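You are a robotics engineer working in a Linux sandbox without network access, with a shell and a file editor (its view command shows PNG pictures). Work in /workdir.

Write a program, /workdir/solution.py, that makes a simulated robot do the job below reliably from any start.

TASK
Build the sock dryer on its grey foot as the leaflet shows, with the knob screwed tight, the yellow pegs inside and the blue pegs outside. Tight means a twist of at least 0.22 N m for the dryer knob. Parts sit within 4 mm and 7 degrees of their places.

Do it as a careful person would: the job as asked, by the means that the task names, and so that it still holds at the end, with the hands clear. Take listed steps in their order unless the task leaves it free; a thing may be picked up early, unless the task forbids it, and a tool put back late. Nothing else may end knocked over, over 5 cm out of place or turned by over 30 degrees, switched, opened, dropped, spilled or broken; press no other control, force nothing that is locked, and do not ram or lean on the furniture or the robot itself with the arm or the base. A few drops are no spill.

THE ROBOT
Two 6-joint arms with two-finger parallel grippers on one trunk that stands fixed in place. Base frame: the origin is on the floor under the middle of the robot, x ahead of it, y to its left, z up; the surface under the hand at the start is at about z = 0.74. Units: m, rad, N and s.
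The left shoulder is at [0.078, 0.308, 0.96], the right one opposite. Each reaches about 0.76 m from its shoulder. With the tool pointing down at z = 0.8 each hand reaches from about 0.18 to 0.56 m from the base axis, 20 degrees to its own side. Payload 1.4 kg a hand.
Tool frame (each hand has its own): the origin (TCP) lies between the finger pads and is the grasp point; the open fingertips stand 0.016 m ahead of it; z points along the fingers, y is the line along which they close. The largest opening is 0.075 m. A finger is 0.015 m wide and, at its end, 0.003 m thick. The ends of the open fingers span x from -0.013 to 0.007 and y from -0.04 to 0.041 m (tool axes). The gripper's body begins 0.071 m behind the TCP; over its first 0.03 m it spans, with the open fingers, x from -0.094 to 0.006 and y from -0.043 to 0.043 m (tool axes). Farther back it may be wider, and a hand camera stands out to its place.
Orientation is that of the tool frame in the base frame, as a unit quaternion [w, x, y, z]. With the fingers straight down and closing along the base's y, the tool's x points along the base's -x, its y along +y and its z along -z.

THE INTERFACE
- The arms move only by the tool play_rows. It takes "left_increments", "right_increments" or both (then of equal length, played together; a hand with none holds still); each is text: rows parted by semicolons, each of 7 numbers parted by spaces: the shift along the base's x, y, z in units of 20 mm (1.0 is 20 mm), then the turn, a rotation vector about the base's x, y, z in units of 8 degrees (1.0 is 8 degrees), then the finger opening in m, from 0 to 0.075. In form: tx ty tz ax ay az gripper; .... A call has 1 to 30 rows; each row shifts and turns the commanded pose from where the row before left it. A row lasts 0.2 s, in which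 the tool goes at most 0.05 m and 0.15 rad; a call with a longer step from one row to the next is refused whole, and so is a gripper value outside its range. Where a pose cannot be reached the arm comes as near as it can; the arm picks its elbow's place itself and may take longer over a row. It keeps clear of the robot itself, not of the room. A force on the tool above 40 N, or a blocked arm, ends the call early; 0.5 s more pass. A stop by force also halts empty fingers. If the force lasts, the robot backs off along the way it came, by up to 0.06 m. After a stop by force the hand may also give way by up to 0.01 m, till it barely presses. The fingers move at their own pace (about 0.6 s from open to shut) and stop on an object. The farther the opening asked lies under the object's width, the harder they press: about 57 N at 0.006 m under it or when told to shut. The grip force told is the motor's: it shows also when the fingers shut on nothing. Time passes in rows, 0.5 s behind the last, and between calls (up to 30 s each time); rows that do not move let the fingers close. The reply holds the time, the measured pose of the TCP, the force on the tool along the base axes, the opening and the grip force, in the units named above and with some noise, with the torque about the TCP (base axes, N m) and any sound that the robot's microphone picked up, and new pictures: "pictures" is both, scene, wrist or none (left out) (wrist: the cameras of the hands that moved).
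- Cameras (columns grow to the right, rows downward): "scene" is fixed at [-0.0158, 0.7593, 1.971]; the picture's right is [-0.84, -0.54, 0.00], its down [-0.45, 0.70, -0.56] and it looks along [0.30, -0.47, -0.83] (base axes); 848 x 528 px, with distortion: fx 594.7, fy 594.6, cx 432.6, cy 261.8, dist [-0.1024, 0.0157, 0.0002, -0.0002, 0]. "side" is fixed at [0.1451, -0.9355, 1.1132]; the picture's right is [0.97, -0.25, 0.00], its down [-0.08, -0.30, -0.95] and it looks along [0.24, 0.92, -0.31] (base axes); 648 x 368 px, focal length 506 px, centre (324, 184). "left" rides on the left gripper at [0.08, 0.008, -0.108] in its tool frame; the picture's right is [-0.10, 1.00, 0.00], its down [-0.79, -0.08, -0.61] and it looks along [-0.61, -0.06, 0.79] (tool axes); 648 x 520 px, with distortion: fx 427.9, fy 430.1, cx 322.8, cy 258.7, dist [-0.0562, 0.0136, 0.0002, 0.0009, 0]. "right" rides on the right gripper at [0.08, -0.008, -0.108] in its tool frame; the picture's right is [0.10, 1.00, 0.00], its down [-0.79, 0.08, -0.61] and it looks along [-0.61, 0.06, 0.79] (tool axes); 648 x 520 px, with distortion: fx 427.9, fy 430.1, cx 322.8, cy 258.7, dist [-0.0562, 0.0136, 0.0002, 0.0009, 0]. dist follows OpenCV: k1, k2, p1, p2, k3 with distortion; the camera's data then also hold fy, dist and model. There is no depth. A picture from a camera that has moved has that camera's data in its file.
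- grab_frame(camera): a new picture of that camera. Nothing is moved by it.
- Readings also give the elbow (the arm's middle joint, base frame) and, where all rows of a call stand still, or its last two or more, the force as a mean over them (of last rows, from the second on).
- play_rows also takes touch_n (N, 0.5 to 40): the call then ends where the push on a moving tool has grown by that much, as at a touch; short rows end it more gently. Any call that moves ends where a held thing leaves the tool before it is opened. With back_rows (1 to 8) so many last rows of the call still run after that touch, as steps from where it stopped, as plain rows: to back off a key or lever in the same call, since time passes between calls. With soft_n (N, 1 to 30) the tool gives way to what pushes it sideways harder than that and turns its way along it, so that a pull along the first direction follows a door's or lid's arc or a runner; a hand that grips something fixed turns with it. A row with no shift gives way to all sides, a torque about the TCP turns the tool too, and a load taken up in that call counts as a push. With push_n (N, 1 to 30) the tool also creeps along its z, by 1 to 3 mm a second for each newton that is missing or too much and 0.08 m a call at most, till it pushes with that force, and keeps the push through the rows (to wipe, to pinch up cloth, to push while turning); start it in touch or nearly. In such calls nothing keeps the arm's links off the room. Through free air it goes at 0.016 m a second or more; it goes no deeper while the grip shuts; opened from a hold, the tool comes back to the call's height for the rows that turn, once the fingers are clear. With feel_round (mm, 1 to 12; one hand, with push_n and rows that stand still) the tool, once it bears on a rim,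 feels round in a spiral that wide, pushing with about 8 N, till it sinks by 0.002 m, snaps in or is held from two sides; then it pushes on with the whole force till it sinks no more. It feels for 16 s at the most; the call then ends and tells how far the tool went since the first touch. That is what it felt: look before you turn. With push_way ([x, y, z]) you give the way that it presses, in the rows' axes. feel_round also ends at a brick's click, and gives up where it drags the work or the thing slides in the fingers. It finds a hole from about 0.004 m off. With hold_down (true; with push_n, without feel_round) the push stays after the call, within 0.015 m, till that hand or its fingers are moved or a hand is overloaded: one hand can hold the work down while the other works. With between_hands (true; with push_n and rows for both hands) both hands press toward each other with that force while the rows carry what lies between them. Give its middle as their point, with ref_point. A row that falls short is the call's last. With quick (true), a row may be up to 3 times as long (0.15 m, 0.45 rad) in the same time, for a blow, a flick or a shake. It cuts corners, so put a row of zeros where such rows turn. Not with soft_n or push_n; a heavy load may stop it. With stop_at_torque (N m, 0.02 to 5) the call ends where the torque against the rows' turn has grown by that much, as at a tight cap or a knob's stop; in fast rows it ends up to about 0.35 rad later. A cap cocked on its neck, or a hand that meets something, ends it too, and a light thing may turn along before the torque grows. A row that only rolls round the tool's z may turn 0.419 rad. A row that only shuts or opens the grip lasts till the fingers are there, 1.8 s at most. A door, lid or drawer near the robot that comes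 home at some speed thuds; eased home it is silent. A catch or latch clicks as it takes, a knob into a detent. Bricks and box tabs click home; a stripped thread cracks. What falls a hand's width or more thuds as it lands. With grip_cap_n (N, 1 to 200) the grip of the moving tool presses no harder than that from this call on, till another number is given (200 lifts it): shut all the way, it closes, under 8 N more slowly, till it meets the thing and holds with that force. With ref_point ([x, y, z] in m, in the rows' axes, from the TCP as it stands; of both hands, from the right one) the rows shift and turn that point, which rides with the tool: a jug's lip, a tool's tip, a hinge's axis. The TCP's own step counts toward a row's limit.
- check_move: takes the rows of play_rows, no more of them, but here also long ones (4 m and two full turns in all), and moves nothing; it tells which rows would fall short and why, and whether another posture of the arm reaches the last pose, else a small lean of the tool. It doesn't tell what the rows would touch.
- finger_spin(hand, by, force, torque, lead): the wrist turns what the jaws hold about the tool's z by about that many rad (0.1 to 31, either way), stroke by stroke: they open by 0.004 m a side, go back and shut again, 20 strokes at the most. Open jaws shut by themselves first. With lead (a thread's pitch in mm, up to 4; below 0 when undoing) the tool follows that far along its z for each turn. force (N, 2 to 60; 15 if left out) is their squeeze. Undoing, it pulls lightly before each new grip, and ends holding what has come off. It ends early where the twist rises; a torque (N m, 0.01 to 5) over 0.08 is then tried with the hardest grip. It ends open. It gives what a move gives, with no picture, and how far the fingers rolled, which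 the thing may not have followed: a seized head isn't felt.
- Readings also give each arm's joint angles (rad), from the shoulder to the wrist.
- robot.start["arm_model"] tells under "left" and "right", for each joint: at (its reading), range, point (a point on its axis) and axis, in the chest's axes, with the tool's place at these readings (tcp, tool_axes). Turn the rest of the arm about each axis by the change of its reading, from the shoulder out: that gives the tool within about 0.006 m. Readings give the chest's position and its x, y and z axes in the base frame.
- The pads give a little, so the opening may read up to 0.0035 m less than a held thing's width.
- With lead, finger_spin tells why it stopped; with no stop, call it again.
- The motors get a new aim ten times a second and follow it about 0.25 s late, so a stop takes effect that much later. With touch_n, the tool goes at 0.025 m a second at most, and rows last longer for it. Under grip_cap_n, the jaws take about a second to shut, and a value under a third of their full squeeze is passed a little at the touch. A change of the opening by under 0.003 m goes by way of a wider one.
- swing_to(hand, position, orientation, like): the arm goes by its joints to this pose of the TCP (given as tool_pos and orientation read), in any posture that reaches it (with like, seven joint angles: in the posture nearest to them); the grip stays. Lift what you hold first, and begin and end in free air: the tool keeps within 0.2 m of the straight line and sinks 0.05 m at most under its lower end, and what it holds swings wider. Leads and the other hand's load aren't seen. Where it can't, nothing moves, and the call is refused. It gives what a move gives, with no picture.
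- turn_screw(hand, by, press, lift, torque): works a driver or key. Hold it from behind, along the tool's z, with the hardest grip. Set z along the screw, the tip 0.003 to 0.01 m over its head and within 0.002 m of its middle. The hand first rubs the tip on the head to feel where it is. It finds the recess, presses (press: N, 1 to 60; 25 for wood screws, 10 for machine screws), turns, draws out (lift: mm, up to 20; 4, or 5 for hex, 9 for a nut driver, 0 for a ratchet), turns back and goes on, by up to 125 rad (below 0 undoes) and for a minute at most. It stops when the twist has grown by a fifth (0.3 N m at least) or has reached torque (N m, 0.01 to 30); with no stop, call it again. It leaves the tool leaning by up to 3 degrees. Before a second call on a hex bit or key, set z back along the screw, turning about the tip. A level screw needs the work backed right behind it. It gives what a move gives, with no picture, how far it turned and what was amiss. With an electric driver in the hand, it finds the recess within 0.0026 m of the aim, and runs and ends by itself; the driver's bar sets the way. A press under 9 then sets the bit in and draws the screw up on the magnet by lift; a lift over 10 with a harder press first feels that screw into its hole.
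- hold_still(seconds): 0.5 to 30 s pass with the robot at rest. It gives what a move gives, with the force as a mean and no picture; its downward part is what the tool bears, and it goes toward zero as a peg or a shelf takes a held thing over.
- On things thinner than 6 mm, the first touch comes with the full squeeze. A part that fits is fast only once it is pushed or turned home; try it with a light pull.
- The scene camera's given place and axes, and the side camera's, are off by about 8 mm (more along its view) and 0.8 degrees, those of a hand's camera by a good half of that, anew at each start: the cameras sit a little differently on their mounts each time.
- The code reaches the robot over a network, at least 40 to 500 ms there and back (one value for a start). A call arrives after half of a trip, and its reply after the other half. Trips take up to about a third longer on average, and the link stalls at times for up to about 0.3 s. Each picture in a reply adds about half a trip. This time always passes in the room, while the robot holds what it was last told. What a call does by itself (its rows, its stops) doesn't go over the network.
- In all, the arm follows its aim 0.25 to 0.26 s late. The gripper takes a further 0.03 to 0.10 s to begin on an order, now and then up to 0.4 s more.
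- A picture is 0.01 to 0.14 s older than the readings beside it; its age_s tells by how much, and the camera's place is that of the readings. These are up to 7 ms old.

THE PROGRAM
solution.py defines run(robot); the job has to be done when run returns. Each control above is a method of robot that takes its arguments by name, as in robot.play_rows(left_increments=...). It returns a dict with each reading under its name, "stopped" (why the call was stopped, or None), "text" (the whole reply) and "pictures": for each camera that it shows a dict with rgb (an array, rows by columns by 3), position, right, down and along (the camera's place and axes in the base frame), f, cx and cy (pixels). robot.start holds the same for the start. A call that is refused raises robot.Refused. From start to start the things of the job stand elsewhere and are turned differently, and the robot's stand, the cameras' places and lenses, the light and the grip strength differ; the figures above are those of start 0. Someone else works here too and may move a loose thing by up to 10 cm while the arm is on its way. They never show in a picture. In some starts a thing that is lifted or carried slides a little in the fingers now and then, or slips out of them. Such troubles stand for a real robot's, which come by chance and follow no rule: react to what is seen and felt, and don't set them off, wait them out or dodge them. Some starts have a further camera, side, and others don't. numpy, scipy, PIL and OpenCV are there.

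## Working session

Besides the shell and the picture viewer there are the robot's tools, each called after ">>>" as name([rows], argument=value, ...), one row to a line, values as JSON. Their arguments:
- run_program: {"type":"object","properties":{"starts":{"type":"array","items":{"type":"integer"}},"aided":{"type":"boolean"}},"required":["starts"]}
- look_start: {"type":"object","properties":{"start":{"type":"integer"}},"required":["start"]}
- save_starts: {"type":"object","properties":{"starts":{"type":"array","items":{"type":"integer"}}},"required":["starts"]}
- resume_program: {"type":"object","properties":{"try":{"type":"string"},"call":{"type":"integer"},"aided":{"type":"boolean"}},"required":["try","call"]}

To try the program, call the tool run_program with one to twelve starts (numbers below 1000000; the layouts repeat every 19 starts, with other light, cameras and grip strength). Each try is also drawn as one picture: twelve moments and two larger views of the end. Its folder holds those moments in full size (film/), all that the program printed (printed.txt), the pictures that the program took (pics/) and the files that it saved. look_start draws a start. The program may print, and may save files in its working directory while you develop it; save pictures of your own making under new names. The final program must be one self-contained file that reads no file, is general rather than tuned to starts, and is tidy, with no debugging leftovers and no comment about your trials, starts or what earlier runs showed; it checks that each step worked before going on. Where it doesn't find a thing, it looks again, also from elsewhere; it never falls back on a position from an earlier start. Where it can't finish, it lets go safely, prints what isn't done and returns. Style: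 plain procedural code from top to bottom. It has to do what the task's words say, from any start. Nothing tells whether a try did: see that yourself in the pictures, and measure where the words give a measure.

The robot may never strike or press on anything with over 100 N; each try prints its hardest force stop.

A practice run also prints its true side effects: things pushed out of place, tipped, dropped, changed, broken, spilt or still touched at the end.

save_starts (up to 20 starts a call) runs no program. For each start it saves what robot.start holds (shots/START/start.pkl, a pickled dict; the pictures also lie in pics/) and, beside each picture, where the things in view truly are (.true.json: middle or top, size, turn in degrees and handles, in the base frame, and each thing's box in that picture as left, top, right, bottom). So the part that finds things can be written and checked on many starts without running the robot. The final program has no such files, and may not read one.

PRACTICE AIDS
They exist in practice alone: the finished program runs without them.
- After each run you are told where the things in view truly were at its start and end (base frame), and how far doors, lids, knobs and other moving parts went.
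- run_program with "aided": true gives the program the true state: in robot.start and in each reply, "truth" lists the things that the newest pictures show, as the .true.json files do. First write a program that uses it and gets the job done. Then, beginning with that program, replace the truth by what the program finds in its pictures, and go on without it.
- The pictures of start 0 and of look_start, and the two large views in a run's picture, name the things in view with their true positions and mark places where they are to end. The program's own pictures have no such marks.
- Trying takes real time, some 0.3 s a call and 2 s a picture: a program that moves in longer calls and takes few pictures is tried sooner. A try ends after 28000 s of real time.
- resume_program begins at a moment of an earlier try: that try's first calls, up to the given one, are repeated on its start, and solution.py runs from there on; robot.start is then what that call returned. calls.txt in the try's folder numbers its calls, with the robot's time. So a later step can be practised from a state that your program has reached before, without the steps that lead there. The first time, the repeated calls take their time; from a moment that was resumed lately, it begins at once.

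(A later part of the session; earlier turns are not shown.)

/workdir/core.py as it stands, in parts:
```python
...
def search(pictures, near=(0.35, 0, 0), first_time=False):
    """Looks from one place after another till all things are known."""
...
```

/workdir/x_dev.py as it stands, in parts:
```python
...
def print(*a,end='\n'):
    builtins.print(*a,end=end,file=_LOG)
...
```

>>> run_program(starts=[1,4,2,5,44,45,46,47])

```text
start 1: the program ran to its end; ended at 634 s after 418 calls; force stops 0; side effects: dryer dish is still touched; picture: runs/018_start1/film.png
truly, at the start (base frame, m): dryer foot middle [0.344, 0.102, 0.766], turned 12.0 degrees; drip dish middle [0.319, 0.38, 0.753], turned -85.0 degrees; square post middle [0.538, 0.398, 0.855], turned -109.0 degrees; dryer hub middle [0.536, 0.276, 0.751], turned -140.0 degrees; dryer arm middle [0.232, -0.213, 0.759], turned -106.0 degrees; yellow sock peg middle [0.505, -0.101, 0.788], turned -103.0 degrees; blue sock peg middle [0.551, -0.112, 0.788], turned -103.0 degrees; dryer arm middle [0.404, -0.102, 0.749], turned -133.0 degrees; yellow sock peg middle [0.494, -0.146, 0.788], turned -103.0 degrees; blue sock peg middle [0.541, -0.157, 0.788], turned -103.0 degrees; dryer arm middle [0.324, -0.241, 0.759], turned -106.0 degrees; yellow sock peg middle [0.53, -0.202, 0.788], turned -103.0 degrees; blue sock peg middle [0.483, -0.191, 0.788], turned -103.0 degrees; dryer arm middle [0.368, -0.048, 0.749], turned 30.0 degrees; yellow sock peg middle [0.519, -0.247, 0.788], turned -103.0 degrees; blue sock peg middle [0.473, -0.235, 0.788], turned -103.0 degrees
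truly, at the end (base frame, m): dryer foot middle [0.287, 0.031, 0.766], turned -3.0 degrees; drip dish middle [0.286, 0.032, 0.796], turned -85.0 degrees; square post middle [0.538, 0.398, 0.855], turned -109.0 degrees; dryer hub middle [0.536, 0.276, 0.751], turned -140.0 degrees; dryer arm middle [0.232, -0.213, 0.759], turned -106.0 degrees; yellow sock peg middle [0.505, -0.101, 0.788], turned -103.0 degrees; blue sock peg middle [0.551, -0.112, 0.788], turned -103.0 degrees; dryer arm middle [0.404, -0.102, 0.749], turned -133.0 degrees; yellow sock peg middle [0.494, -0.146, 0.788], turned -103.0 degrees; blue sock peg middle [0.541, -0.157, 0.788], turned -103.0 degrees; dryer arm middle [0.324, -0.241, 0.759], turned -106.0 degrees; yellow sock peg middle [0.53, -0.202, 0.788], turned -103.0 degrees; blue sock peg middle [0.483, -0.191, 0.788], turned -103.0 degrees; dryer arm middle [0.386, -0.356, 0.749], turned 0.0 degrees; yellow sock peg middle [0.519, -0.247, 0.788], turned -103.0 degrees; blue sock peg middle [0.473, -0.235, 0.788], turned -103.0 degrees
lab 1
ended: SystemExit('lab done')
step dish 1 calls 418 cpu 40

start 4: the program ran to its end; ended at 870 s after 451 calls; force stops 0; side effects: dryer dish is still touched; picture: runs/018_start4/film.png
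truly, at the start (base frame, m): dryer foot middle [0.4, 0.062, 0.766], turned -10.0 degrees; drip dish middle [0.265, 0.402, 0.753], turned -94.0 degrees; square post middle [0.516, 0.271, 0.855], turned -62.0 degrees; dryer hub middle [0.592, 0.373, 0.751], turned -64.0 degrees; dryer arm middle [0.256, -0.421, 0.749], turned -4.0 degrees; yellow sock peg middle [0.413, -0.113, 0.788], turned -75.0 degrees; blue sock peg middle [0.46, -0.101, 0.788], turned -75.0 degrees; dryer arm middle [0.227, -0.078, 0.749], turned 80.0 degrees; yellow sock peg middle [0.425, -0.158, 0.788], turned -75.0 degrees; blue sock peg middle [0.472, -0.145, 0.788], turned -75.0 degrees; dryer arm middle [0.292, -0.256, 0.759], turned -88.0 degrees; yellow sock peg middle [0.484, -0.189, 0.788], turned -75.0 degrees; blue sock peg middle [0.437, -0.202, 0.788], turned -75.0 degrees; dryer arm middle [0.304, -0.118, 0.749], turned 71.0 degrees; yellow sock peg middle [0.496, -0.234, 0.788], turned -75.0 degrees; blue sock peg middle [0.449, -0.246, 0.788], turned -75.0 degrees
truly, at the end (base frame, m): dryer foot middle [0.282, 0.02, 0.766], turned -2.0 degrees; drip dish middle [0.283, 0.02, 0.795], turned -91.0 degrees; square post middle [0.516, 0.271, 0.855], turned -62.0 degrees; dryer hub middle [0.592, 0.373, 0.751], turned -64.0 degrees; dryer arm middle [0.256, -0.421, 0.749], turned -4.0 degrees; yellow sock peg middle [0.413, -0.113, 0.788], turned -75.0 degrees; blue sock peg middle [0.46, -0.101, 0.788], turned -75.0 degrees; dryer arm middle [0.405, 0.239, 0.749], turned 104.0 degrees; yellow sock peg middle [0.425, -0.158, 0.788], turned -75.0 degrees; blue sock peg middle [0.472, -0.145, 0.788], turned -75.0 degrees; dryer arm middle [0.292, -0.256, 0.759], turned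 -88.0 degrees; yellow sock peg middle [0.484, -0.189, 0.788], turned -75.0 degrees; blue sock peg middle [0.437, -0.202, 0.788], turned -75.0 degrees; dryer arm middle [0.443, -0.349, 0.749], turned 16.0 degrees; yellow sock peg middle [0.496, -0.234, 0.788], turned -75.0 degrees; blue sock peg middle [0.449, -0.246, 0.788], turned -75.0 degrees
lab 4
ended: SystemExit('lab done')
step dish 1 calls 451 cpu 43

start 2: the program ran to its end; ended at 647 s after 336 calls; force stops 0; side effects: dryer post is still touched; picture: runs/018_start2/film.png
truly, at the start (base frame, m): dryer foot middle [0.455, 0.058, 0.766], turned 142.0 degrees; drip dish middle [0.318, 0.337, 0.753], turned -94.0 degrees; square post middle [0.539, 0.274, 0.855], turned -75.0 degrees; dryer hub middle [0.501, 0.397, 0.751], turned 36.0 degrees; dryer arm middle [0.22, -0.305, 0.759], turned -86.0 degrees; yellow sock peg middle [0.487, -0.135, 0.788], turned -102.0 degrees; blue sock peg middle [0.534, -0.145, 0.788], turned -102.0 degrees; dryer arm middle [0.268, -0.301, 0.759], turned -86.0 degrees; yellow sock peg middle [0.477, -0.18, 0.788], turned -102.0 degrees; blue sock peg middle [0.524, -0.19, 0.788], turned -102.0 degrees; dryer arm middle [0.257, -0.049, 0.749], turned -162.0 degrees; yellow sock peg middle [0.515, -0.235, 0.788], turned -102.0 degrees; blue sock peg middle [0.468, -0.225, 0.788], turned -102.0 degrees; dryer arm middle [0.285, -0.141, 0.749], turned 167.0 degrees; yellow sock peg middle [0.506, -0.28, 0.788], turned -102.0 degrees; blue sock peg middle [0.459, -0.27, 0.788], turned -102.0 degrees
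truly, at the end (base frame, m): dryer foot middle [0.283, 0.017, 0.766], turned 179.0 degrees; drip dish middle [0.283, 0.017, 0.771], turned -4.0 degrees; square post middle [0.284, 0.023, 0.899], turned -180.0 degrees; dryer hub middle [0.501, 0.397, 0.751], turned 36.0 degrees; dryer arm middle [0.22, -0.305, 0.759], turned -86.0 degrees; yellow sock peg middle [0.487, -0.135, 0.788], turned -102.0 degrees; blue sock peg middle [0.534, -0.145, 0.788], turned -102.0 degrees; dryer arm middle [0.268, -0.301, 0.759], turned -86.0 degrees; yellow sock peg middle [0.477, -0.18, 0.788], turned -102.0 degrees; blue sock peg middle [0.524, -0.19, 0.788], turned -102.0 degrees; dryer arm middle [0.393, -0.399, 0.749], turned -166.0 degrees; yellow sock peg middle [0.515, -0.235, 0.788], turned -102.0 degrees; blue sock peg middle [0.468, -0.225, 0.788], turned -102.0 degrees; dryer arm middle [0.285, -0.141, 0.749], turned 167.0 degrees; yellow sock peg middle [0.506, -0.28, 0.788], turned -102.0 degrees; blue sock peg middle [0.459, -0.27, 0.788], turned -102.0 degrees
lab 2
ended: SystemExit('lab done')
step post 1 calls 336 cpu 43

start 5: the program ran to its end; ended at 768 s after 345 calls; force stops 0; side effects: dryer post is still touched; picture: runs/018_start5/film.png
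truly, at the start (base frame, m): dryer foot middle [0.344, 0.152, 0.766], turned -94.0 degrees; drip dish middle [0.331, 0.475, 0.753], turned -88.0 degrees; square post middle [0.534, 0.363, 0.855], turned -94.0 degrees; dryer hub middle [0.531, 0.488, 0.751], turned -86.0 degrees; dryer arm middle [0.204, 0.209, 0.749], turned 15.0 degrees; yellow sock peg middle [0.434, -0.032, 0.788], turned -102.0 degrees; blue sock peg middle [0.481, -0.042, 0.788], turned -102.0 degrees; dryer arm middle [0.23, -0.041, 0.749], turned 16.0 degrees; yellow sock peg middle [0.425, -0.077, 0.788], turned -102.0 degrees; blue sock peg middle [0.472, -0.087, 0.788], turned -102.0 degrees; dryer arm middle [0.26, -0.171, 0.759], turned -104.0 degrees; yellow sock peg middle [0.462, -0.132, 0.788], turned -102.0 degrees; blue sock peg middle [0.415, -0.123, 0.788], turned -102.0 degrees; dryer arm middle [0.307, -0.183, 0.759], turned -104.0 degrees; yellow sock peg middle [0.453, -0.177, 0.788], turned -102.0 degrees; blue sock peg middle [0.406, -0.168, 0.788], turned -102.0 degrees
truly, at the end (base frame, m): dryer foot middle [0.291, 0.037, 0.766], turned -91.0 degrees; drip dish middle [0.291, 0.038, 0.771], turned 2.0 degrees; square post middle [0.291, 0.039, 0.891], turned -91.0 degrees; dryer hub middle [0.531, 0.488, 0.751], turned -86.0 degrees; dryer arm middle [0.204, 0.209, 0.749], turned 15.0 degrees; yellow sock peg middle [0.434, -0.032, 0.788], turned -102.0 degrees; blue sock peg middle [0.481, -0.042, 0.788], turned -102.0 degrees; dryer arm middle [0.299, -0.297, 0.749], turned 33.0 degrees; yellow sock peg middle [0.425, -0.077, 0.788], turned -102.0 degrees; blue sock peg middle [0.472, -0.087, 0.788], turned -102.0 degrees; dryer arm middle [0.26, -0.171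, 0.759], turned -104.0 degrees; yellow sock peg middle [0.462, -0.132, 0.788], turned -102.0 degrees; blue sock peg middle [0.415, -0.123, 0.788], turned -102.0 degrees; dryer arm middle [0.307, -0.183, 0.759], turned -104.0 degrees; yellow sock peg middle [0.453, -0.177, 0.788], turned -102.0 degrees; blue sock peg middle [0.406, -0.168, 0.788], turned -102.0 degrees
lab 5
ended: SystemExit('lab done')
step post 1 calls 345 cpu 48

start 44: the program ran to its end; ended at 294 s after 144 calls; force stops 0; side effects: none; picture: runs/018_start44/film.png
truly, at the start (base frame, m): dryer foot middle [0.449, -0.027, 0.766], turned 22.0 degrees; drip dish middle [0.324, 0.256, 0.753], turned -98.0 degrees; square post middle [0.544, 0.136, 0.855], turned -109.0 degrees; dryer hub middle [0.636, 0.315, 0.751], turned -88.0 degrees; dryer arm middle [0.221, -0.367, 0.759], turned -84.0 degrees; yellow sock peg middle [0.51, -0.214, 0.788], turned -103.0 degrees; blue sock peg middle [0.557, -0.225, 0.788], turned -103.0 degrees; dryer arm middle [0.236, -0.154, 0.749], turned 60.0 degrees; yellow sock peg middle [0.499, -0.259, 0.788], turned -103.0 degrees; blue sock peg middle [0.546, -0.27, 0.788], turned -103.0 degrees; dryer arm middle [0.298, -0.492, 0.749], turned 34.0 degrees; yellow sock peg middle [0.536, -0.315, 0.788], turned -103.0 degrees; blue sock peg middle [0.489, -0.304, 0.788], turned -103.0 degrees; dryer arm middle [0.406, -0.227, 0.746], turned 89.0 degrees; yellow sock peg middle [0.525, -0.36, 0.788], turned -103.0 degrees; blue sock peg middle [0.478, -0.349, 0.788], turned -103.0 degrees
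truly, at the end (base frame, m): dryer foot middle [0.298, 0.023, 0.766], turned -1.0 degrees; drip dish middle [0.298, 0.023, 0.771], turned -96.0 degrees; square post middle [0.298, 0.023, 0.865], turned -91.0 degrees; dryer hub middle [0.636, 0.315, 0.751], turned -88.0 degrees; dryer arm middle [0.221, -0.367, 0.759], turned -84.0 degrees; yellow sock peg middle [0.51, -0.214, 0.788], turned -103.0 degrees; blue sock peg middle [0.557, -0.225, 0.788], turned -103.0 degrees; dryer arm middle [0.236, -0.154, 0.749], turned 60.0 degrees; yellow sock peg middle [0.499, -0.259, 0.788], turned -103.0 degrees; blue sock peg middle [0.546, -0.27, 0.788], turned -103.0 degrees; dryer arm middle [0.298, -0.492, 0.749], turned 34.0 degrees; yellow sock peg middle [0.536, -0.315, 0.788], turned -103.0 degrees; blue sock peg middle [0.489, -0.304, 0.788], turned -103.0 degrees; dryer arm middle [0.406, -0.227, 0.746], turned 89.0 degrees; yellow sock peg middle [0.525, -0.36, 0.788], turned -103.0 degrees; blue sock peg middle [0.478, -0.349, 0.788], turned -103.0 degrees
ended: Trouble('gave up on hub 1')
step hub 1 calls 144 cpu 50

start 45: the program ran to its end; ended at 1593 s after 800 calls; force stops 0; side effects: none; picture: runs/018_start45/film.png
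truly, at the start (base frame, m): dryer foot middle [0.321, 0.173, 0.766], turned 94.0 degrees; drip dish middle [0.35, 0.502, 0.753], turned -94.0 degrees; square post middle [0.552, 0.388, 0.855], turned -76.0 degrees; dryer hub middle [0.589, 0.485, 0.751], turned 103.0 degrees; dryer arm middle [0.223, -0.163, 0.759], turned -99.0 degrees; yellow sock peg middle [0.467, -0.1, 0.788], turned -95.0 degrees; blue sock peg middle [0.515, -0.104, 0.788], turned -95.0 degrees; dryer arm middle [0.516, 0.085, 0.749], turned 171.0 degrees; yellow sock peg middle [0.463, -0.146, 0.788], turned -95.0 degrees; blue sock peg middle [0.51, -0.15, 0.788], turned -95.0 degrees; dryer arm middle [0.485, -0.007, 0.749], turned 9.0 degrees; yellow sock peg middle [0.506, -0.196, 0.788], turned -95.0 degrees; blue sock peg middle [0.459, -0.192, 0.788], turned -95.0 degrees; dryer arm middle [0.667, -0.195, 0.746], turned -76.0 degrees; yellow sock peg middle [0.502, -0.242, 0.788], turned -95.0 degrees; blue sock peg middle [0.454, -0.237, 0.788], turned -95.0 degrees
truly, at the end (base frame, m): dryer foot middle [0.287, 0.023, 0.766], turned 89.0 degrees; drip dish middle [0.288, 0.024, 0.771], turned -7.0 degrees; square post middle [0.288, 0.023, 0.865], turned 179.0 degrees; dryer hub middle [0.288, 0.023, 0.944], turned -2.0 degrees; dryer arm middle [0.285, -0.042, 0.95], turned -92.0 degrees; yellow sock peg middle [0.226, 0.024, 0.945], turned -1.0 degrees; blue sock peg middle [0.284, -0.079, 0.945], turned -92.0 degrees; dryer arm middle [0.29, 0.089, 0.95], turned 89.0 degrees; yellow sock peg middle [0.286, -0.039, 0.945], turned -92.0 degrees; blue sock peg middle [0.185, 0.024, 0.945], turned -1.0 degrees; dryer arm middle [0.353, 0.02, 0.95], turned -3.0 degrees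; yellow sock peg middle [0.35, 0.021, 0.945], turned -2.0 degrees; blue sock peg middle [0.389, 0.018, 0.945], turned 178.0 degrees; dryer arm middle [0.222, 0.024, 0.95], turned 179.0 degrees; yellow sock peg middle [0.29, 0.086, 0.945], turned -92.0 degrees; blue sock peg middle [0.29, 0.125, 0.945], turned -92.0 degrees
step end calls 800 cpu 224

start 46: the program ran to its end; ended at 1410 s after 738 calls; force stops 0; side effects: none; picture: runs/018_start46/film.png
truly, at the start (base frame, m): dryer foot middle [0.482, 0.017, 0.766], turned -179.0 degrees; drip dish middle [0.318, 0.243, 0.753], turned -87.0 degrees; square post middle [0.508, 0.193, 0.855], turned -96.0 degrees; dryer hub middle [0.499, 0.308, 0.751], turned -114.0 degrees; dryer arm middle [0.245, 0.013, 0.749], turned -109.0 degrees; yellow sock peg middle [0.451, -0.2, 0.788], turned -77.0 degrees; blue sock peg middle [0.498, -0.19, 0.788], turned -77.0 degrees; dryer arm middle [0.267, -0.32, 0.759], turned -99.0 degrees; yellow sock peg middle [0.461, -0.245, 0.788], turned -77.0 degrees; blue sock peg middle [0.508, -0.235, 0.788], turned -77.0 degrees; dryer arm middle [0.315, -0.328, 0.759], turned -99.0 degrees; yellow sock peg middle [0.518, -0.279, 0.788], turned -77.0 degrees; blue sock peg middle [0.471, -0.29, 0.788], turned -77.0 degrees; dryer arm middle [0.338, -0.008, 0.749], turned -61.0 degrees; yellow sock peg middle [0.528, -0.324, 0.788], turned -77.0 degrees; blue sock peg middle [0.481, -0.335, 0.788], turned -77.0 degrees
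truly, at the end (base frame, m): dryer foot middle [0.296, 0.023, 0.766], turned 180.0 degrees; drip dish middle [0.297, 0.023, 0.771], turned -86.0 degrees; square post middle [0.296, 0.023, 0.865], turned -90.0 degrees; dryer hub middle [0.296, 0.023, 0.944], turned 179.0 degrees; dryer arm middle [0.362, 0.02, 0.95], turned -3.0 degrees; yellow sock peg middle [0.234, 0.024, 0.945], turned -1.0 degrees; blue sock peg middle [0.295, 0.125, 0.945], turned -89.0 degrees; dryer arm middle [0.23, 0.024, 0.95], turned 179.0 degrees; yellow sock peg middle [0.358, 0.02, 0.945], turned -3.0 degrees; blue sock peg middle [0.398, 0.018, 0.945], turned -1.0 degrees; dryer arm middle [0.295, -0.043, 0.95], turned -91.0 degrees; yellow sock peg middle [0.295, -0.039, 0.945], turned 89.0 degrees; blue sock peg middle [0.194, 0.025, 0.945], turned -2.0 degrees; dryer arm middle [0.295, 0.088, 0.95], turned 91.0 degrees; yellow sock peg middle [0.295, 0.085, 0.945], turned 90.0 degrees; blue sock peg middle [0.295, -0.079, 0.945], turned 90.0 degrees
step end calls 738 cpu 121

start 47: the program ran to its end; ended at 1145 s after 569 calls; force stops 0; side effects: dryer yellow3 is still touched; picture: runs/018_start47/film.png
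truly, at the start (base frame, m): dryer foot middle [0.276, 0.086, 0.766], turned 171.0 degrees; drip dish middle [0.264, 0.32, 0.753], turned -93.0 degrees; square post middle [0.481, 0.202, 0.855], turned -103.0 degrees; dryer hub middle [0.456, 0.297, 0.751], turned -116.0 degrees; dryer arm middle [0.502, -0.099, 0.749], turned 75.0 degrees; yellow sock peg middle [0.394, -0.254, 0.788], turned -85.0 degrees; blue sock peg middle [0.442, -0.25, 0.788], turned -85.0 degrees; dryer arm middle [0.202, -0.388, 0.749], turned -35.0 degrees; yellow sock peg middle [0.398, -0.3, 0.788], turned -85.0 degrees; blue sock peg middle [0.446, -0.296, 0.788], turned -85.0 degrees; dryer arm middle [0.257, -0.254, 0.759], turned -96.0 degrees; yellow sock peg middle [0.449, -0.342, 0.788], turned -85.0 degrees; blue sock peg middle [0.402, -0.346, 0.788], turned -85.0 degrees; dryer arm middle [0.36, -0.127, 0.749], turned -176.0 degrees; yellow sock peg middle [0.453, -0.388, 0.788], turned -85.0 degrees; blue sock peg middle [0.405, -0.392, 0.788], turned -85.0 degrees
truly, at the end (base frame, m): dryer foot middle [0.286, 0.033, 0.766], turned 177.0 degrees; drip dish middle [0.286, 0.034, 0.771], turned -7.0 degrees; square post middle [0.285, 0.034, 0.865], turned -93.0 degrees; dryer hub middle [0.284, 0.036, 0.944], turned 177.0 degrees; dryer arm middle [0.288, 0.101, 0.949], turned 87.0 degrees; yellow sock peg middle [0.222, 0.039, 0.944], turned -3.0 degrees; blue sock peg middle [0.441, -0.25, 0.788], turned -86.0 degrees; dryer arm middle [0.35, 0.031, 0.951], turned -4.0 degrees; yellow sock peg middle [0.346, 0.031, 0.946], turned -3.0 degrees; blue sock peg middle [0.445, -0.296, 0.788], turned -86.0 degrees; dryer arm middle [0.28, -0.03, 0.951], turned -93.0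 degrees; yellow sock peg middle [0.281, -0.027, 0.946], turned 87.0 degrees; blue sock peg middle [0.4, -0.345, 0.788], turned -86.0 degrees; dryer arm middle [0.219, 0.039, 0.949], turned 177.0 degrees; yellow sock peg middle [0.291, 0.089, 0.995], turned 87.0 degrees; blue sock peg middle [0.404, -0.391, 0.788], turned -86.0 degrees
ended: Trouble('gave up on yellow 4')
step yellow 4 calls 569 cpu 161
```

```bash
cd /workdir; for d in runs/018_start1 runs/018_start4; do echo $d; tr -s ' ' < $d/log.txt | sed 's/\[ /[/g; s/\] \[[^]]*\]\( \|$\)/] /g' | awk '/^T /{printf "\n"} {printf "%s", $0}' | cut -c1-260 | head -26; echo; done
```

```text
runs/018_start1
lab 1== step the foot call 15 pics 12 cpu 28aside arm1 right 0.6== step dish 1 call 61 pics 17 cpu 32take dish left 0.3 peck dish l [-0.1 0.8 35.4] [1. -2. 5.] draw dish l [-2.7 -4.9 36.2] [0. -4. -1.] [1. -3. -3.] push [0.6 0.3 0.6] align l 84 84 n41 [0.5 0.6
T tilt 0 0 0 peck dish l [0.3 -0. 36.8] [-1. 0. 5.] draw dish l [0.2 -5.8 35.7] [-2. -4. 1.] [1. -3. 5.] sway 2 [-1.6 -0.4 33.6] R False out [-1.2 3.7 38.3] 
T tilt 2 0 1 peck dish l [-2.2 1.4 35.7] [-3. 2. 4.] draw dish l [4. 1.3 37.1] [2. 4. -0.] [-1. 2. -1.]R True out [-0.1 -0.3 42.5] 
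T tilt 0 -2 -1 peck dish l [-0.3 -0.2 36.9] [-0. -0. 5.] draw dish l [-2.8 -2.7 38.5] [-5. 2. 0.] [-1. 3. 4.] sway 2 [-2. 1.8 33.9] R False out [0.9 -0.8 42.2] 
T tilt -2 2 0 peck dish l [0.1 0.1 36. ] [0. -0. -1.] draw dish l [5.2 -4.6 33.9] [2. -3. -0.] [2. -2. -2.]R True out [-3.8 5.8 38.9] 
T tilt 3 1 2 peck dish l [1.4 -1.3 36.8] [1. -1. 5.] draw dish l [-0.9 4.3 37. ] [-2. 6. -1.] [-0. 2. -0.] push [-0.8 0.3 0. ] R True out [-1.4 2. 41.1] 
T tilt -1 -3 0 peck dish l [-1.2 1.5 37. ] [-0. -1. 5.] draw dish l [-1.9 -3.4 36.9] [-2. -5. -1.] [2. -2. -2.]R True out [1. 0.7 39.8] 
T tilt -3 0 -2 peck dish l [-0.5 1.4 35.7] [0. -0. 5.] draw dish l [4.8 0.7 36.8] [4. 1. -0.] [3. -2. 5.] sway 2 [-4.2 0.6 34. ] R False out [-1.1 1.8 41.2] 
T tilt 2 3 1 peck dish l [-0.1 0.4 36.1] [1. 0. 4.] draw dish l [-3.1 1.2 36.8] [-5. 2. -0.] [-2. 1. -1.]R True out [-2.1 2. 41.3] 
T tilt 0 0 0 peck dish l [1.3 -0.6 36.4] [2. -1. 4.] draw dish l [1.4 -3.4 35. ] [1. -4. -1.] [1. -3. -2.] push [-0.3 0.6 -0.3] R True out [-1.6 2.5 38.6] 
T tilt 2 0 1 peck dish l [0.7 -1.1 36.2] [2. -2. 4.] draw dish l [1.4 4.3 37.5] [0. 5. -1.] [-2. 3. -0.]R True out [0.5 1.3 42.5] 
T tilt 0 -2 -1 peck dish l [-1.6 0.3 36.3] [-1. 0. 4.] draw dish l [-4.5 -2. 36.6] [-5. 1. -0.] [-3. 4. -0.]R True out [0.2 1.2 43.1] 
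T tilt -2 2 0 peck dish l [0.2 -0.3 36.9] [1. -0. -0.]R True out [-0.5 1.5 41. ] 
T tilt 3 1 2 peck dish l [-0.1 -0.1 36.3] [0. -1. 4.] draw dish l [-1.4 5.2 35.9] [-3. 4. 2.] [-1. 2. 3.] sway 2 [-2.9 1.7 33.8] R False out [0.9 1.6 40. ] 
T tilt -1 -3 0 peck dish l [0.8 0.2 36.4] [0. -0. 4.] draw dish l [-1.4 -4.7 37.2] [-1. -4. -1.] [2. -2. -2.]R True out [0.3 -0. 40.7] 
T tilt -3 0 -2 peck dish l [0.4 -0.3 37.2] [-2. 1. 4.] draw dish l [5.3 2.8 37.4] [5. 1. -1.] [0. 1. -0.]R True out [-0.5 -1. 40.6] 
T tilt 2 3 1 peck dish l [1.9 -1.4 37.6] [1. -0. 5.] draw dish l [-5.5 1.4 37.4] [-6. 3. 1.] [-2. 3. 2.] sway 2 [-3.3 -0.3 33.7] R False out [1.8 -0. 42.8] 
T tilt 0 0 0 peck dish l [0.1 -0.2 36.5] [-2. 1. 4.] draw dish l [3. -3.3 36.4] [3. -4. -2.] [2. -2. -3.] push [-1.4 -0.2 0.1] R True out [-1.1 2. 40.3] 
T tilt 2 0 1 peck dish l [0. 0.1 36.6] [2. -1. 7.] draw dish l [-0.2 5.4 38.5] [-0. 5. -0.] [-1. 3. -1.]R True out [1.3 -1.5 41.2] 
T tilt 0 -2 -1 peck dish l [0.3 -1.8 36.2] [0. -0. 6.] draw dish l [-3.3 -3.3 37.7] [-2. -4. -0.] [1. -1. -1.]R True out [-0.1 1.7 38.3] 
T tilt -2 2 0 peck dish l [0.2 0.2 37.3] [1. -2. 5.] draw dish l [4.7 0.7 36.8] [5. 0. -1.] [0. -0. -2.]R True out [-1. 0.8 38.3] 
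T tilt 3 1 2 peck dish l [-0.1 1.3 35.5] [1. -0. 6.] draw dish l [-4.3 3.8 36.2] [-4. 2. 0.] [-2. 1. -2.] push [-1. 0.3 -0. ] R True out [-0.4 0.5 41.1] 
T tilt -1 -3 0 peck dish l [0.2 -0.1 35.1] [1. -2. 6.] draw dish l [1.1 -5.6 36.8] [2. -5. -1.] [3. -3. -2.]R True out [-2.2 3.4 38.4] 
T tilt -3 0 -2 peck dish l [-1.2 1.1 35.2] [-0. -2. 2.] draw dish l [1.3 5.4 36.4] [1. 5. -1.] [-1. 2. -1.]R True out [1.1 -1.1 42.3] 
T tilt 2 3 1 peck dish l [0.7 -1.1 36.6] [1. -1. 5.] draw dish l [-4.3 -2. 37.5] [-5. 2. -0.] [-2. 2. -1.]R TrueTraceback (most recent call last): File "solution.py", line 2557, in run build() ~~~~~^^ File "solution.py", line 2476, in build step(*arguments) ~~

runs/018_start4
lab 4== step the foot call 15 pics 12 cpu 27aside knob left 0.5aside arm1 right 0.6aside arm3 left 0.5== step dish 1 call 94 pics 23 cpu 36take dish left 0.3 peck dish l [0.1 1. 35.7] [2. -2. 5.] draw dish l [-0.5 -4.5 35.9] [-0. -4. -0.] [1. -3. -2.] push [0.
T tilt 0 0 0 peck dish l [-1.1 3. 35.6] [-0. 0. 3.] draw dish l [0.7 -4. 34.1] [0. -5. -3.] [2. -3. -2.] push [0.2 0.3 -0.3] R True out [-1.4 2.1 40.6] 
T tilt 2 0 1 peck dish l [-0.3 0.3 35.7] [0. -0. 4.] draw dish l [3.2 3.8 36.4] [0. 5. -1.] [-1. 2. -1.]R True out [-0.7 0.3 42.7] 
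T tilt 0 -2 -1 peck dish l [-0.2 -0.7 36.7] [-1. -1. 4.] draw dish l [-5.5 1.1 36.2] [-5. 2. -1.] [-2. 2. -2.]R True out [-1.4 1.8 40.5] 
T tilt -2 2 0 peck dish l [0.3 -0.3 36.2] [1. -2. 4.] draw dish l [4.5 -2.2 36. ] [3. -1. -1.] [1. -0. -2.]R True out [-1.8 2.8 37.7] 
T tilt 3 1 2 peck dish l [-0. -0.2 36.9] [0. -2. 5.] draw dish l [0.5 3.9 37.6] [-1. 3. -1.] [-2. 2. -1.] push [0.1 -0. -0.3] R True out [-1.3 0.6 40.3] 
T tilt -1 -3 0 peck dish l [-1. 2.5 36. ] [-0. -1. 5.] draw dish l [-2.1 -3.6 36. ] [-0. -4. -1.] [4. -3. -2.]R True out [-2.1 2.5 38.6] 
T tilt -3 0 -2 peck dish l [-0.6 1.2 35.9] [0. -1. 4.] draw dish l [4.6 1.3 36.5] [5. -1. -0.] [3. -2. -2.]R True out [-2.9 2.2 39.6] 
T tilt 2 3 1 peck dish l [-0.2 0.1 36.3] [1. -0. 3.] draw dish l [-4.3 2.2 36.5] [-5. 2. -1.] [-2. 3. 0.]R True out [1.2 -0.4 42.6] 
T tilt 0 0 0 peck dish l [-1.1 0.6 36.7] [-1. -1. -0.] push [0.8 -0.8 -0.5] R True out [-0. 0.8 38.4] 
T tilt 2 0 1 peck dish l [-0.9 1.4 36.6] [1. 0. 4.] draw dish l [2.9 2.4 36.9] [-0. 6. -1.] [-1. 3. -0.]R True out [-1. 0.7 41.4] 
T tilt 0 -2 -1 peck dish l [0.6 0.1 36.2] [1. -0. 5.] draw dish l [-3.4 -2.3 36.5] [-5. 1. 0.] [-1. 2. 3.] sway 2 [-2. -0.6 33.5] R False out [0.2 0.8 41.6] 
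T tilt -2 2 0 peck dish l [-0.1 -0.1 36.8] [-2. 2. 3.] draw dish l [4.9 -3.6 36.1] [4. -2. -2.] [2. -1. -1.]R True out [-0.8 2.3 38.6] 
T tilt 3 1 2 peck dish l [-0.9 1. 36.5] [1. -1. 5.] draw dish l [-1.9 4.6 35.9] [-2. 5. 0.] [-0. 1. -2.] push [0.6 -0.8 0.6] R True out [-1. -0. 41.6] 
T tilt -1 -3 0 peck dish l [0. 1.4 37.4] [1. -1. 6.] draw dish l [-0.5 -4.6 36. ] [0. -5. -2.] [2. -2. -2.]R True out [-1.4 2.5 39.1] 
T tilt -3 0 -2 peck dish l [-1. 1.7 35.8] [1. 1. 4.] draw dish l [4.4 1.6 36.8] [5. 1. -0.] [-0. 0. 0.]R True out [-0.9 0.7 40. ] 
T tilt 2 3 1 peck dish l [-0.2 0.2 35.5] [-1. 2. 4.] draw dish l [-4.4 0.8 36. ] [-5. 1. 1.] [-2. 2. 1.] sway 2 [-1.5 -2.2 31.1] R False out [-1.1 -0.1 42.5] 
T tilt 0 0 0 peck dish l [0.6 -1.2 37.7] [1. -1. 5.] draw dish l [3. -3.1 36.6] [4. -3. -1.] [3. -2. -2.] push [-0.6 -1. -0.2] R True out [-1.6 2.4 38.1] 
T tilt 2 0 1 peck dish l [-0.3 0. 36.5] [-0. -0. 4.] draw dish l [0.5 5.1 36.1] [-1. 6. -1.] [-1. 2. -0.]R True out [-1.4 -0.4 40.8] 
T tilt 0 -2 -1 peck dish l [-0.5 -0.9 35. ] [0. 0. 4.] draw dish l [-3.4 -3.6 35.7] [-1. -4. -0.] [2. -2. -2.]R True out [-1. 2.6 39.4] 
T tilt -2 2 0 peck dish l [0. 2.1 37. ] [0. -2. -0.] draw dish l [5. -0.1 34.9] [3. 1. -2.] [2. -2. -1.]R True out [-0.4 2.2 40.2] 
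T tilt 3 1 2 peck dish l [-0.4 1.7 36.5] [1. 0. 4.] draw dish l [-4. 3.2 36.5] [-5. 3. 1.] [-2. 3. 3.] sway 2 [-2.9 0.2 33.5] R False out [0. 0.1 41.2] 
T tilt -1 -3 0 peck dish l [0.2 0.5 36.9] [0. 1. 4.] draw dish l [1.1 -4.5 35.6] [2. -5. -1.] [2. -3. -2.]R True out [-1.5 1.9 38.8] 
T tilt -3 0 -2 peck dish l [-0.8 1. 36.3] [-0. -1. 3.] draw dish l [3.9 2.9 37.1] [1. 4. 1.] [-1. 2. 3.] sway 2 [-0.9 2.6 33.5] R False out [0.8 2.1 41.1] 
T tilt 2 3 1 peck dish l [-0.4 0.8 37.3] [0. -0. 4.] draw dish l [-5.1 -0.7 35.8] [-5. -0. -0.] [-1. 2. -2.]R TrueTraceback (most recent call last): File "solution.py", line 2557, in run build() ~~~~~^^ File "solution.py", line 2476, in build step(*arguments) 
```

```bash
cd /workdir && cat > lg.py <<'E'
"""compact log view: lg.py RUN [from-step-regex] [max lines] ; drops force vectors and align details"""
import sys,re
t=open('runs/%s/log.txt'%sys.argv[1]).read()
t=re.sub(r'Traceback.*?(?=\n\S*(Exit|Trouble|Error))','',t,flags=re.S) if '-t' not in sys.argv else t
if '-f' not in sys.argv: t=re.sub(r'\] \[[ \-\d.]*\d\. *\]',']',t)
if '-a' not in sys.argv: t=re.sub(r'(align \w \d+ \d+ n\d+) \[[^\]]*\]',r'\1',t);t=t.replace('align ','')
t=re.sub(r'\[ +','[',t);t=re.sub(r' +\]',']',t);t=re.sub(r'\s+',' ',t)
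t=re.sub(r' ?(== step|T (?=tilt|plain)|trying again)',r'\n\1',t).replace('== step','#')
t=re.sub(r'(peck|draw) \w+ [lr]',r'\1',t);t=re.sub(r' pics \d+ cpu \d+','',t)
L=t.split('\n');a=[x for x in sys.argv[2:] if x[0]!='-']
i=next((k for k,l in enumerate(L) if re.search(a[0],l)),0) if a else 0
for l in L[i:i+(int(a[1]) if len(a)>1 else 999)]: print(l[:int(a[2]) if len(a)>2 else 700])
E
python lg.py 018_start45 "dish 1" 40 900
```

```text
# dish 1 call 62 take dish left 0.3 peck [0.1 0.4 36.1] [-0.3 -0.3 34.1] draw [-0.4 -4. 36.9] [-0.3 2.9 32.] [0.4 0.4 21.4] push [-0.2 -0. 0.4] l 96 92 n46 home [0.6 -0.5 0.2] check dish 92 90 [0.7 0.6 -0.8 -0.1 0.2 0.]
# post 1 call 93 take post left 0.5
trying again: could not grip the post take post left 1.0 l 86 0 n0 r 94 95 n47 l 86 0 n0 r 83 86 n33 peck [-0.2 0.1 39.] [1.3 0.1 31.4] sway 2 [1.4 0.1 26.4] push [1.4 0. 4.] sway 3 [3.9 1.4 3.9] sway 4 [4. 1. 3.6] sway 6 [4.4 0.3 3.2] sway 8 [4.2 0.2 3.] l 87 0 n0 home [2. 0.4 2.3] check post 93 88 [-0.2 0. 2.7 -0. 0.1 0.1]
# hub 1 call 140 take hub left 0.7 l 98 75 n40 l 97 86 n31 peck [0.2 -0.4 44.1] [-4.6 -4. 31.1] push [0.9 -0.9 1.6] sway 3 [2.1 1.8 1.3] l 96 86 n28 home [0.8 0.1 1.9] check hub 98 92 [0.3 -0.1 3.9 0.1 0.1 0.4]
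trying again: the hub is not home take hub left 0.3 l 97 91 n45 l 97 99 n51 peck [0.1 -0.2 43.7] [-2.9 -2.3 35.2] push [1.5 1. 13.5] sway 3 [-0.1 -1. 2.6] sway 4 [1.6 1.1 -0.5] l 94 99 n44 home [-0.1 1.3 -0.2] check hub 86 91 [1.3 0.2 0.5 -0.2 0.2 -0.6]
# arm 1 call 197 take arm2 right 0.7 r 91 89 n32 r 85 99 n20 peck [-0.3 0.1 22.4] [-0.5 1.8 18.7] sway 2 [1.4 -1.9 13.4] push [-0.4 1.2 -0.2] r 91 87 n10 home [-1.1 1.7 -0.] check arm2 75 64 [-0.3 -0.1 -5. 0.1 -0.6 -0.8] check arm2 85 66 [2.4 -0.7 -3.9 1.1 0.1 -2.7]
# arm 2 call 226 take arm0 right 1.9
trying again: the arm0 is not where it was take arm3 left 1.9 r 86 83 n70 r 90 92 n75 peck [1.1 -0.8 23.7] [-0.8 2. 12.8] push [0.9 -0.5 -1.4] r 95 97 n74 home [1.6 -0. -0.9] check arm3 90 79 [-0.6 0.1 -1.6 -0.6 -0.2 -0.4]
# arm 3 call 272 take arm0 left 2.5 r 90 87 n23 r 88 83 n33 peck [0.1 -0.4 23.2] [-2.4 -3.5 14.] push [0.5 1.9 0.7] r 87 87 n44 home [1.2 1.1 0.2] check arm0 82 69 [0.1 0.3 -2.9 0.3 0.3 -1.1]
# arm 4 call 313 aside arm1 right 5.5 not found so far: arm
trying again: the arm1 is not where it was not found so far: arm
trying again: no arm at hand aside arm1 right 5.6 aside arm1 right 0.3 take arm1 right 1.5 r 78 81 n27 r 79 92 n35 peck [-0.1 -0. 22.5] [3.1 2.8 11.1] push [-0.1 -1.5 -0.7] r 86 98 n35 home [0.2 -0.8 -0.5] check arm1 96 86 [-0.3 -0.1 -1. -0.1 -1.3 -0.3]
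# knob 1 call 429 take knob left 0.9 l 75 87 n26 l 77 92 n27 peck [-0.1 0.2 11.4] [-0.4 1.1 8.] l 87 96 n25 thread [0.3 0.4 6.9] check knob 94 82 [-0.2 0.3 7.2 -0.2 0.2 -0.] check knob 96 88 [-0.2 0.1 7.1 -0.6 0.3 0.]
# tightening the knob call 462 stroke 109 0.10 [-2.4 0.6 3.3] 0.0386 stroke 109 0.07 [-2.9 1.1 1.4] 0.0377 stroke 109 0.09 [-2.6 0.5 1.5] 0.0376 stroke 109 0.08 [-1.4 0.2 1.3] 0.0385 stroke 109 0.05 [-2.4 0.4 1.3] 0.0371 stroke 109 0.07 [-2.5 0.5 1.2] 0.0388 stroke 109 0.03 [-2.6 1.2 0.5] 0.0369 stroke 109 0.02 [-1.8 0.6 0.7] 0.0386 stroke 109 0.08 [-2.7 1.1 1.5] 0.0379 stroke 109 0.04 [-1.9 0.7 1.1] 0.0374 stroke 109 0.14 [-2.3 0.9 1.1] 0.0387 stroke 109 0.04 [-2.9 1.1 1.] 0.0367 stroke 109 0.08 [-2.1 1.1 0.6] 0.0389 stroke 109 0.06 [-2.1 1. 0.4] 0.0367 stroke 109 0.07 [-1.9 1.1 1.3] 0.0382 stroke 108 0.23 [-2.2 0.2 1.4] 0.0379 [548 stopped: stopped in row 3 (left hand): the torque grew by the amount asked; the commanded pose is now the measured one] lead 0.06 5.6 0.28 [0.24, 0.16, 0.27] [-0.5, -1.3, 5.3] lead 0.08 8.3 0.26 [0.27, 0.12, 0.25] [-0.3, -2.5, 5.0] lead 0.10 11.8 0.36 [0.25,
# yellow 1 call 561 take yellow7 right 1.0 r 90 98 n84 r 89 98 n82 peck [-0.4 -0.2 54.6] [-0.1 3.7 45.4] push [1.3 -0.3 -0.7] r 96 96 n69 home [0.2 -1.5 -0.8] check yellow7 97 89 [0.1 -0.2 0.2 0.7 0.1 -0.1]
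# yellow 2 call 587 take yellow6 right 1.1 r 83 90 n30 r 84 91 n30 peck [-0.5 -0.2 54.7] [-4.3 0.6 47.2] draw [1. -4.5 50.6] [-0.4 8.7 44.7] [-5.5 6.9 33.5] sway 2 [-4.4 2.8 25.7] push [-1.2 -0.8 -1.4] r 81 79 n37 home [-1.5 -1.2 1.5] check yellow6 90 85 [0. -0. 0.2 0. -0. 0.3]
# yellow 3 call 622 take yellow1 right 1.3 r 96 88 n65 r 93 97 n90 peck [1.7 1.1 54.2] [4.7 4.7 40.3] push [-2. -1. -0.8] r 97 92 n75 home [-0.8 -3. -0.7] check yellow1 97 93 [0.1 -0.1 0.2 1. -0.2 0.4]
# yellow 4 call 649 take yellow0 right 1.4 r 85 99 n35 r 84 95 n34 peck [0.1 0.2 55.3] [-6.6 2.5 43.] push [1. -2. 0.6] r 79 0 n0 home [-1.7 -2.2 1.4] check yellow0 92 89 [0.3 0. 0.1 -0.1 0.2 0.5]
# blue 1 call 676 take blue2 right 1.0 r 96 94 n69 r 97 96 n69 peck [-0.1 -0.2 55.3] [0.4 2. 48.1] draw [0.2 -4.2 50.8] [0.9 6.9 44.6] [2.8 4.9 35.5] push [0.3 0.4 -2.2] r 93 95 n54 home [-0.1 -0.4 -1.] check blue2 94 95 [0. -0.1 0.3 0.4 -0. 0.2]
# blue 2 call 706 take blue3 right 1.1 r 86 85 n33 r 89 83 n30 peck [-0.2 0.5 54.9] [-4.4 3.4 42.3] push [-1.6 0.1 -0.3] r 79 87 n12 home [-1.2 -0.4 0.2] check blue3 79 85 [0.3 -0.2 1. 0.6 -0.7 0.2]
# blue 3 call 732 take blue4 right 1.4 r 81 96 n24 r 86 94 n18 peck [1.3 -1.7 56.] [-4.7 3.1 42.5] push [2.1 -1.5 -0.5] r 99 71 n5 home [1.1 -1.2 0.6] check blue4 81 100 [0.3 0.1 3.1 -0.1 0.3 0.1] check blue4 79 60 [0. 0. -0.4 -0.1 -0.3 -0.6]
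# blue 4 call 763 take blue5 right 1.5 r 83 89 n23 r 79 80 n17 l 90 97 n75 peck [0.5 0.4 55.2] [-5.9 -4.6 44.3] push [1.1 -0.2 1.1] r 100 88 n8 home [-0.1 -0.3 1.8] check blue5 90 73 [-0.2 -0.1 0. 0.9 -0.3 0.4]
# end call 798 step end calls 800 cpu 224 
```

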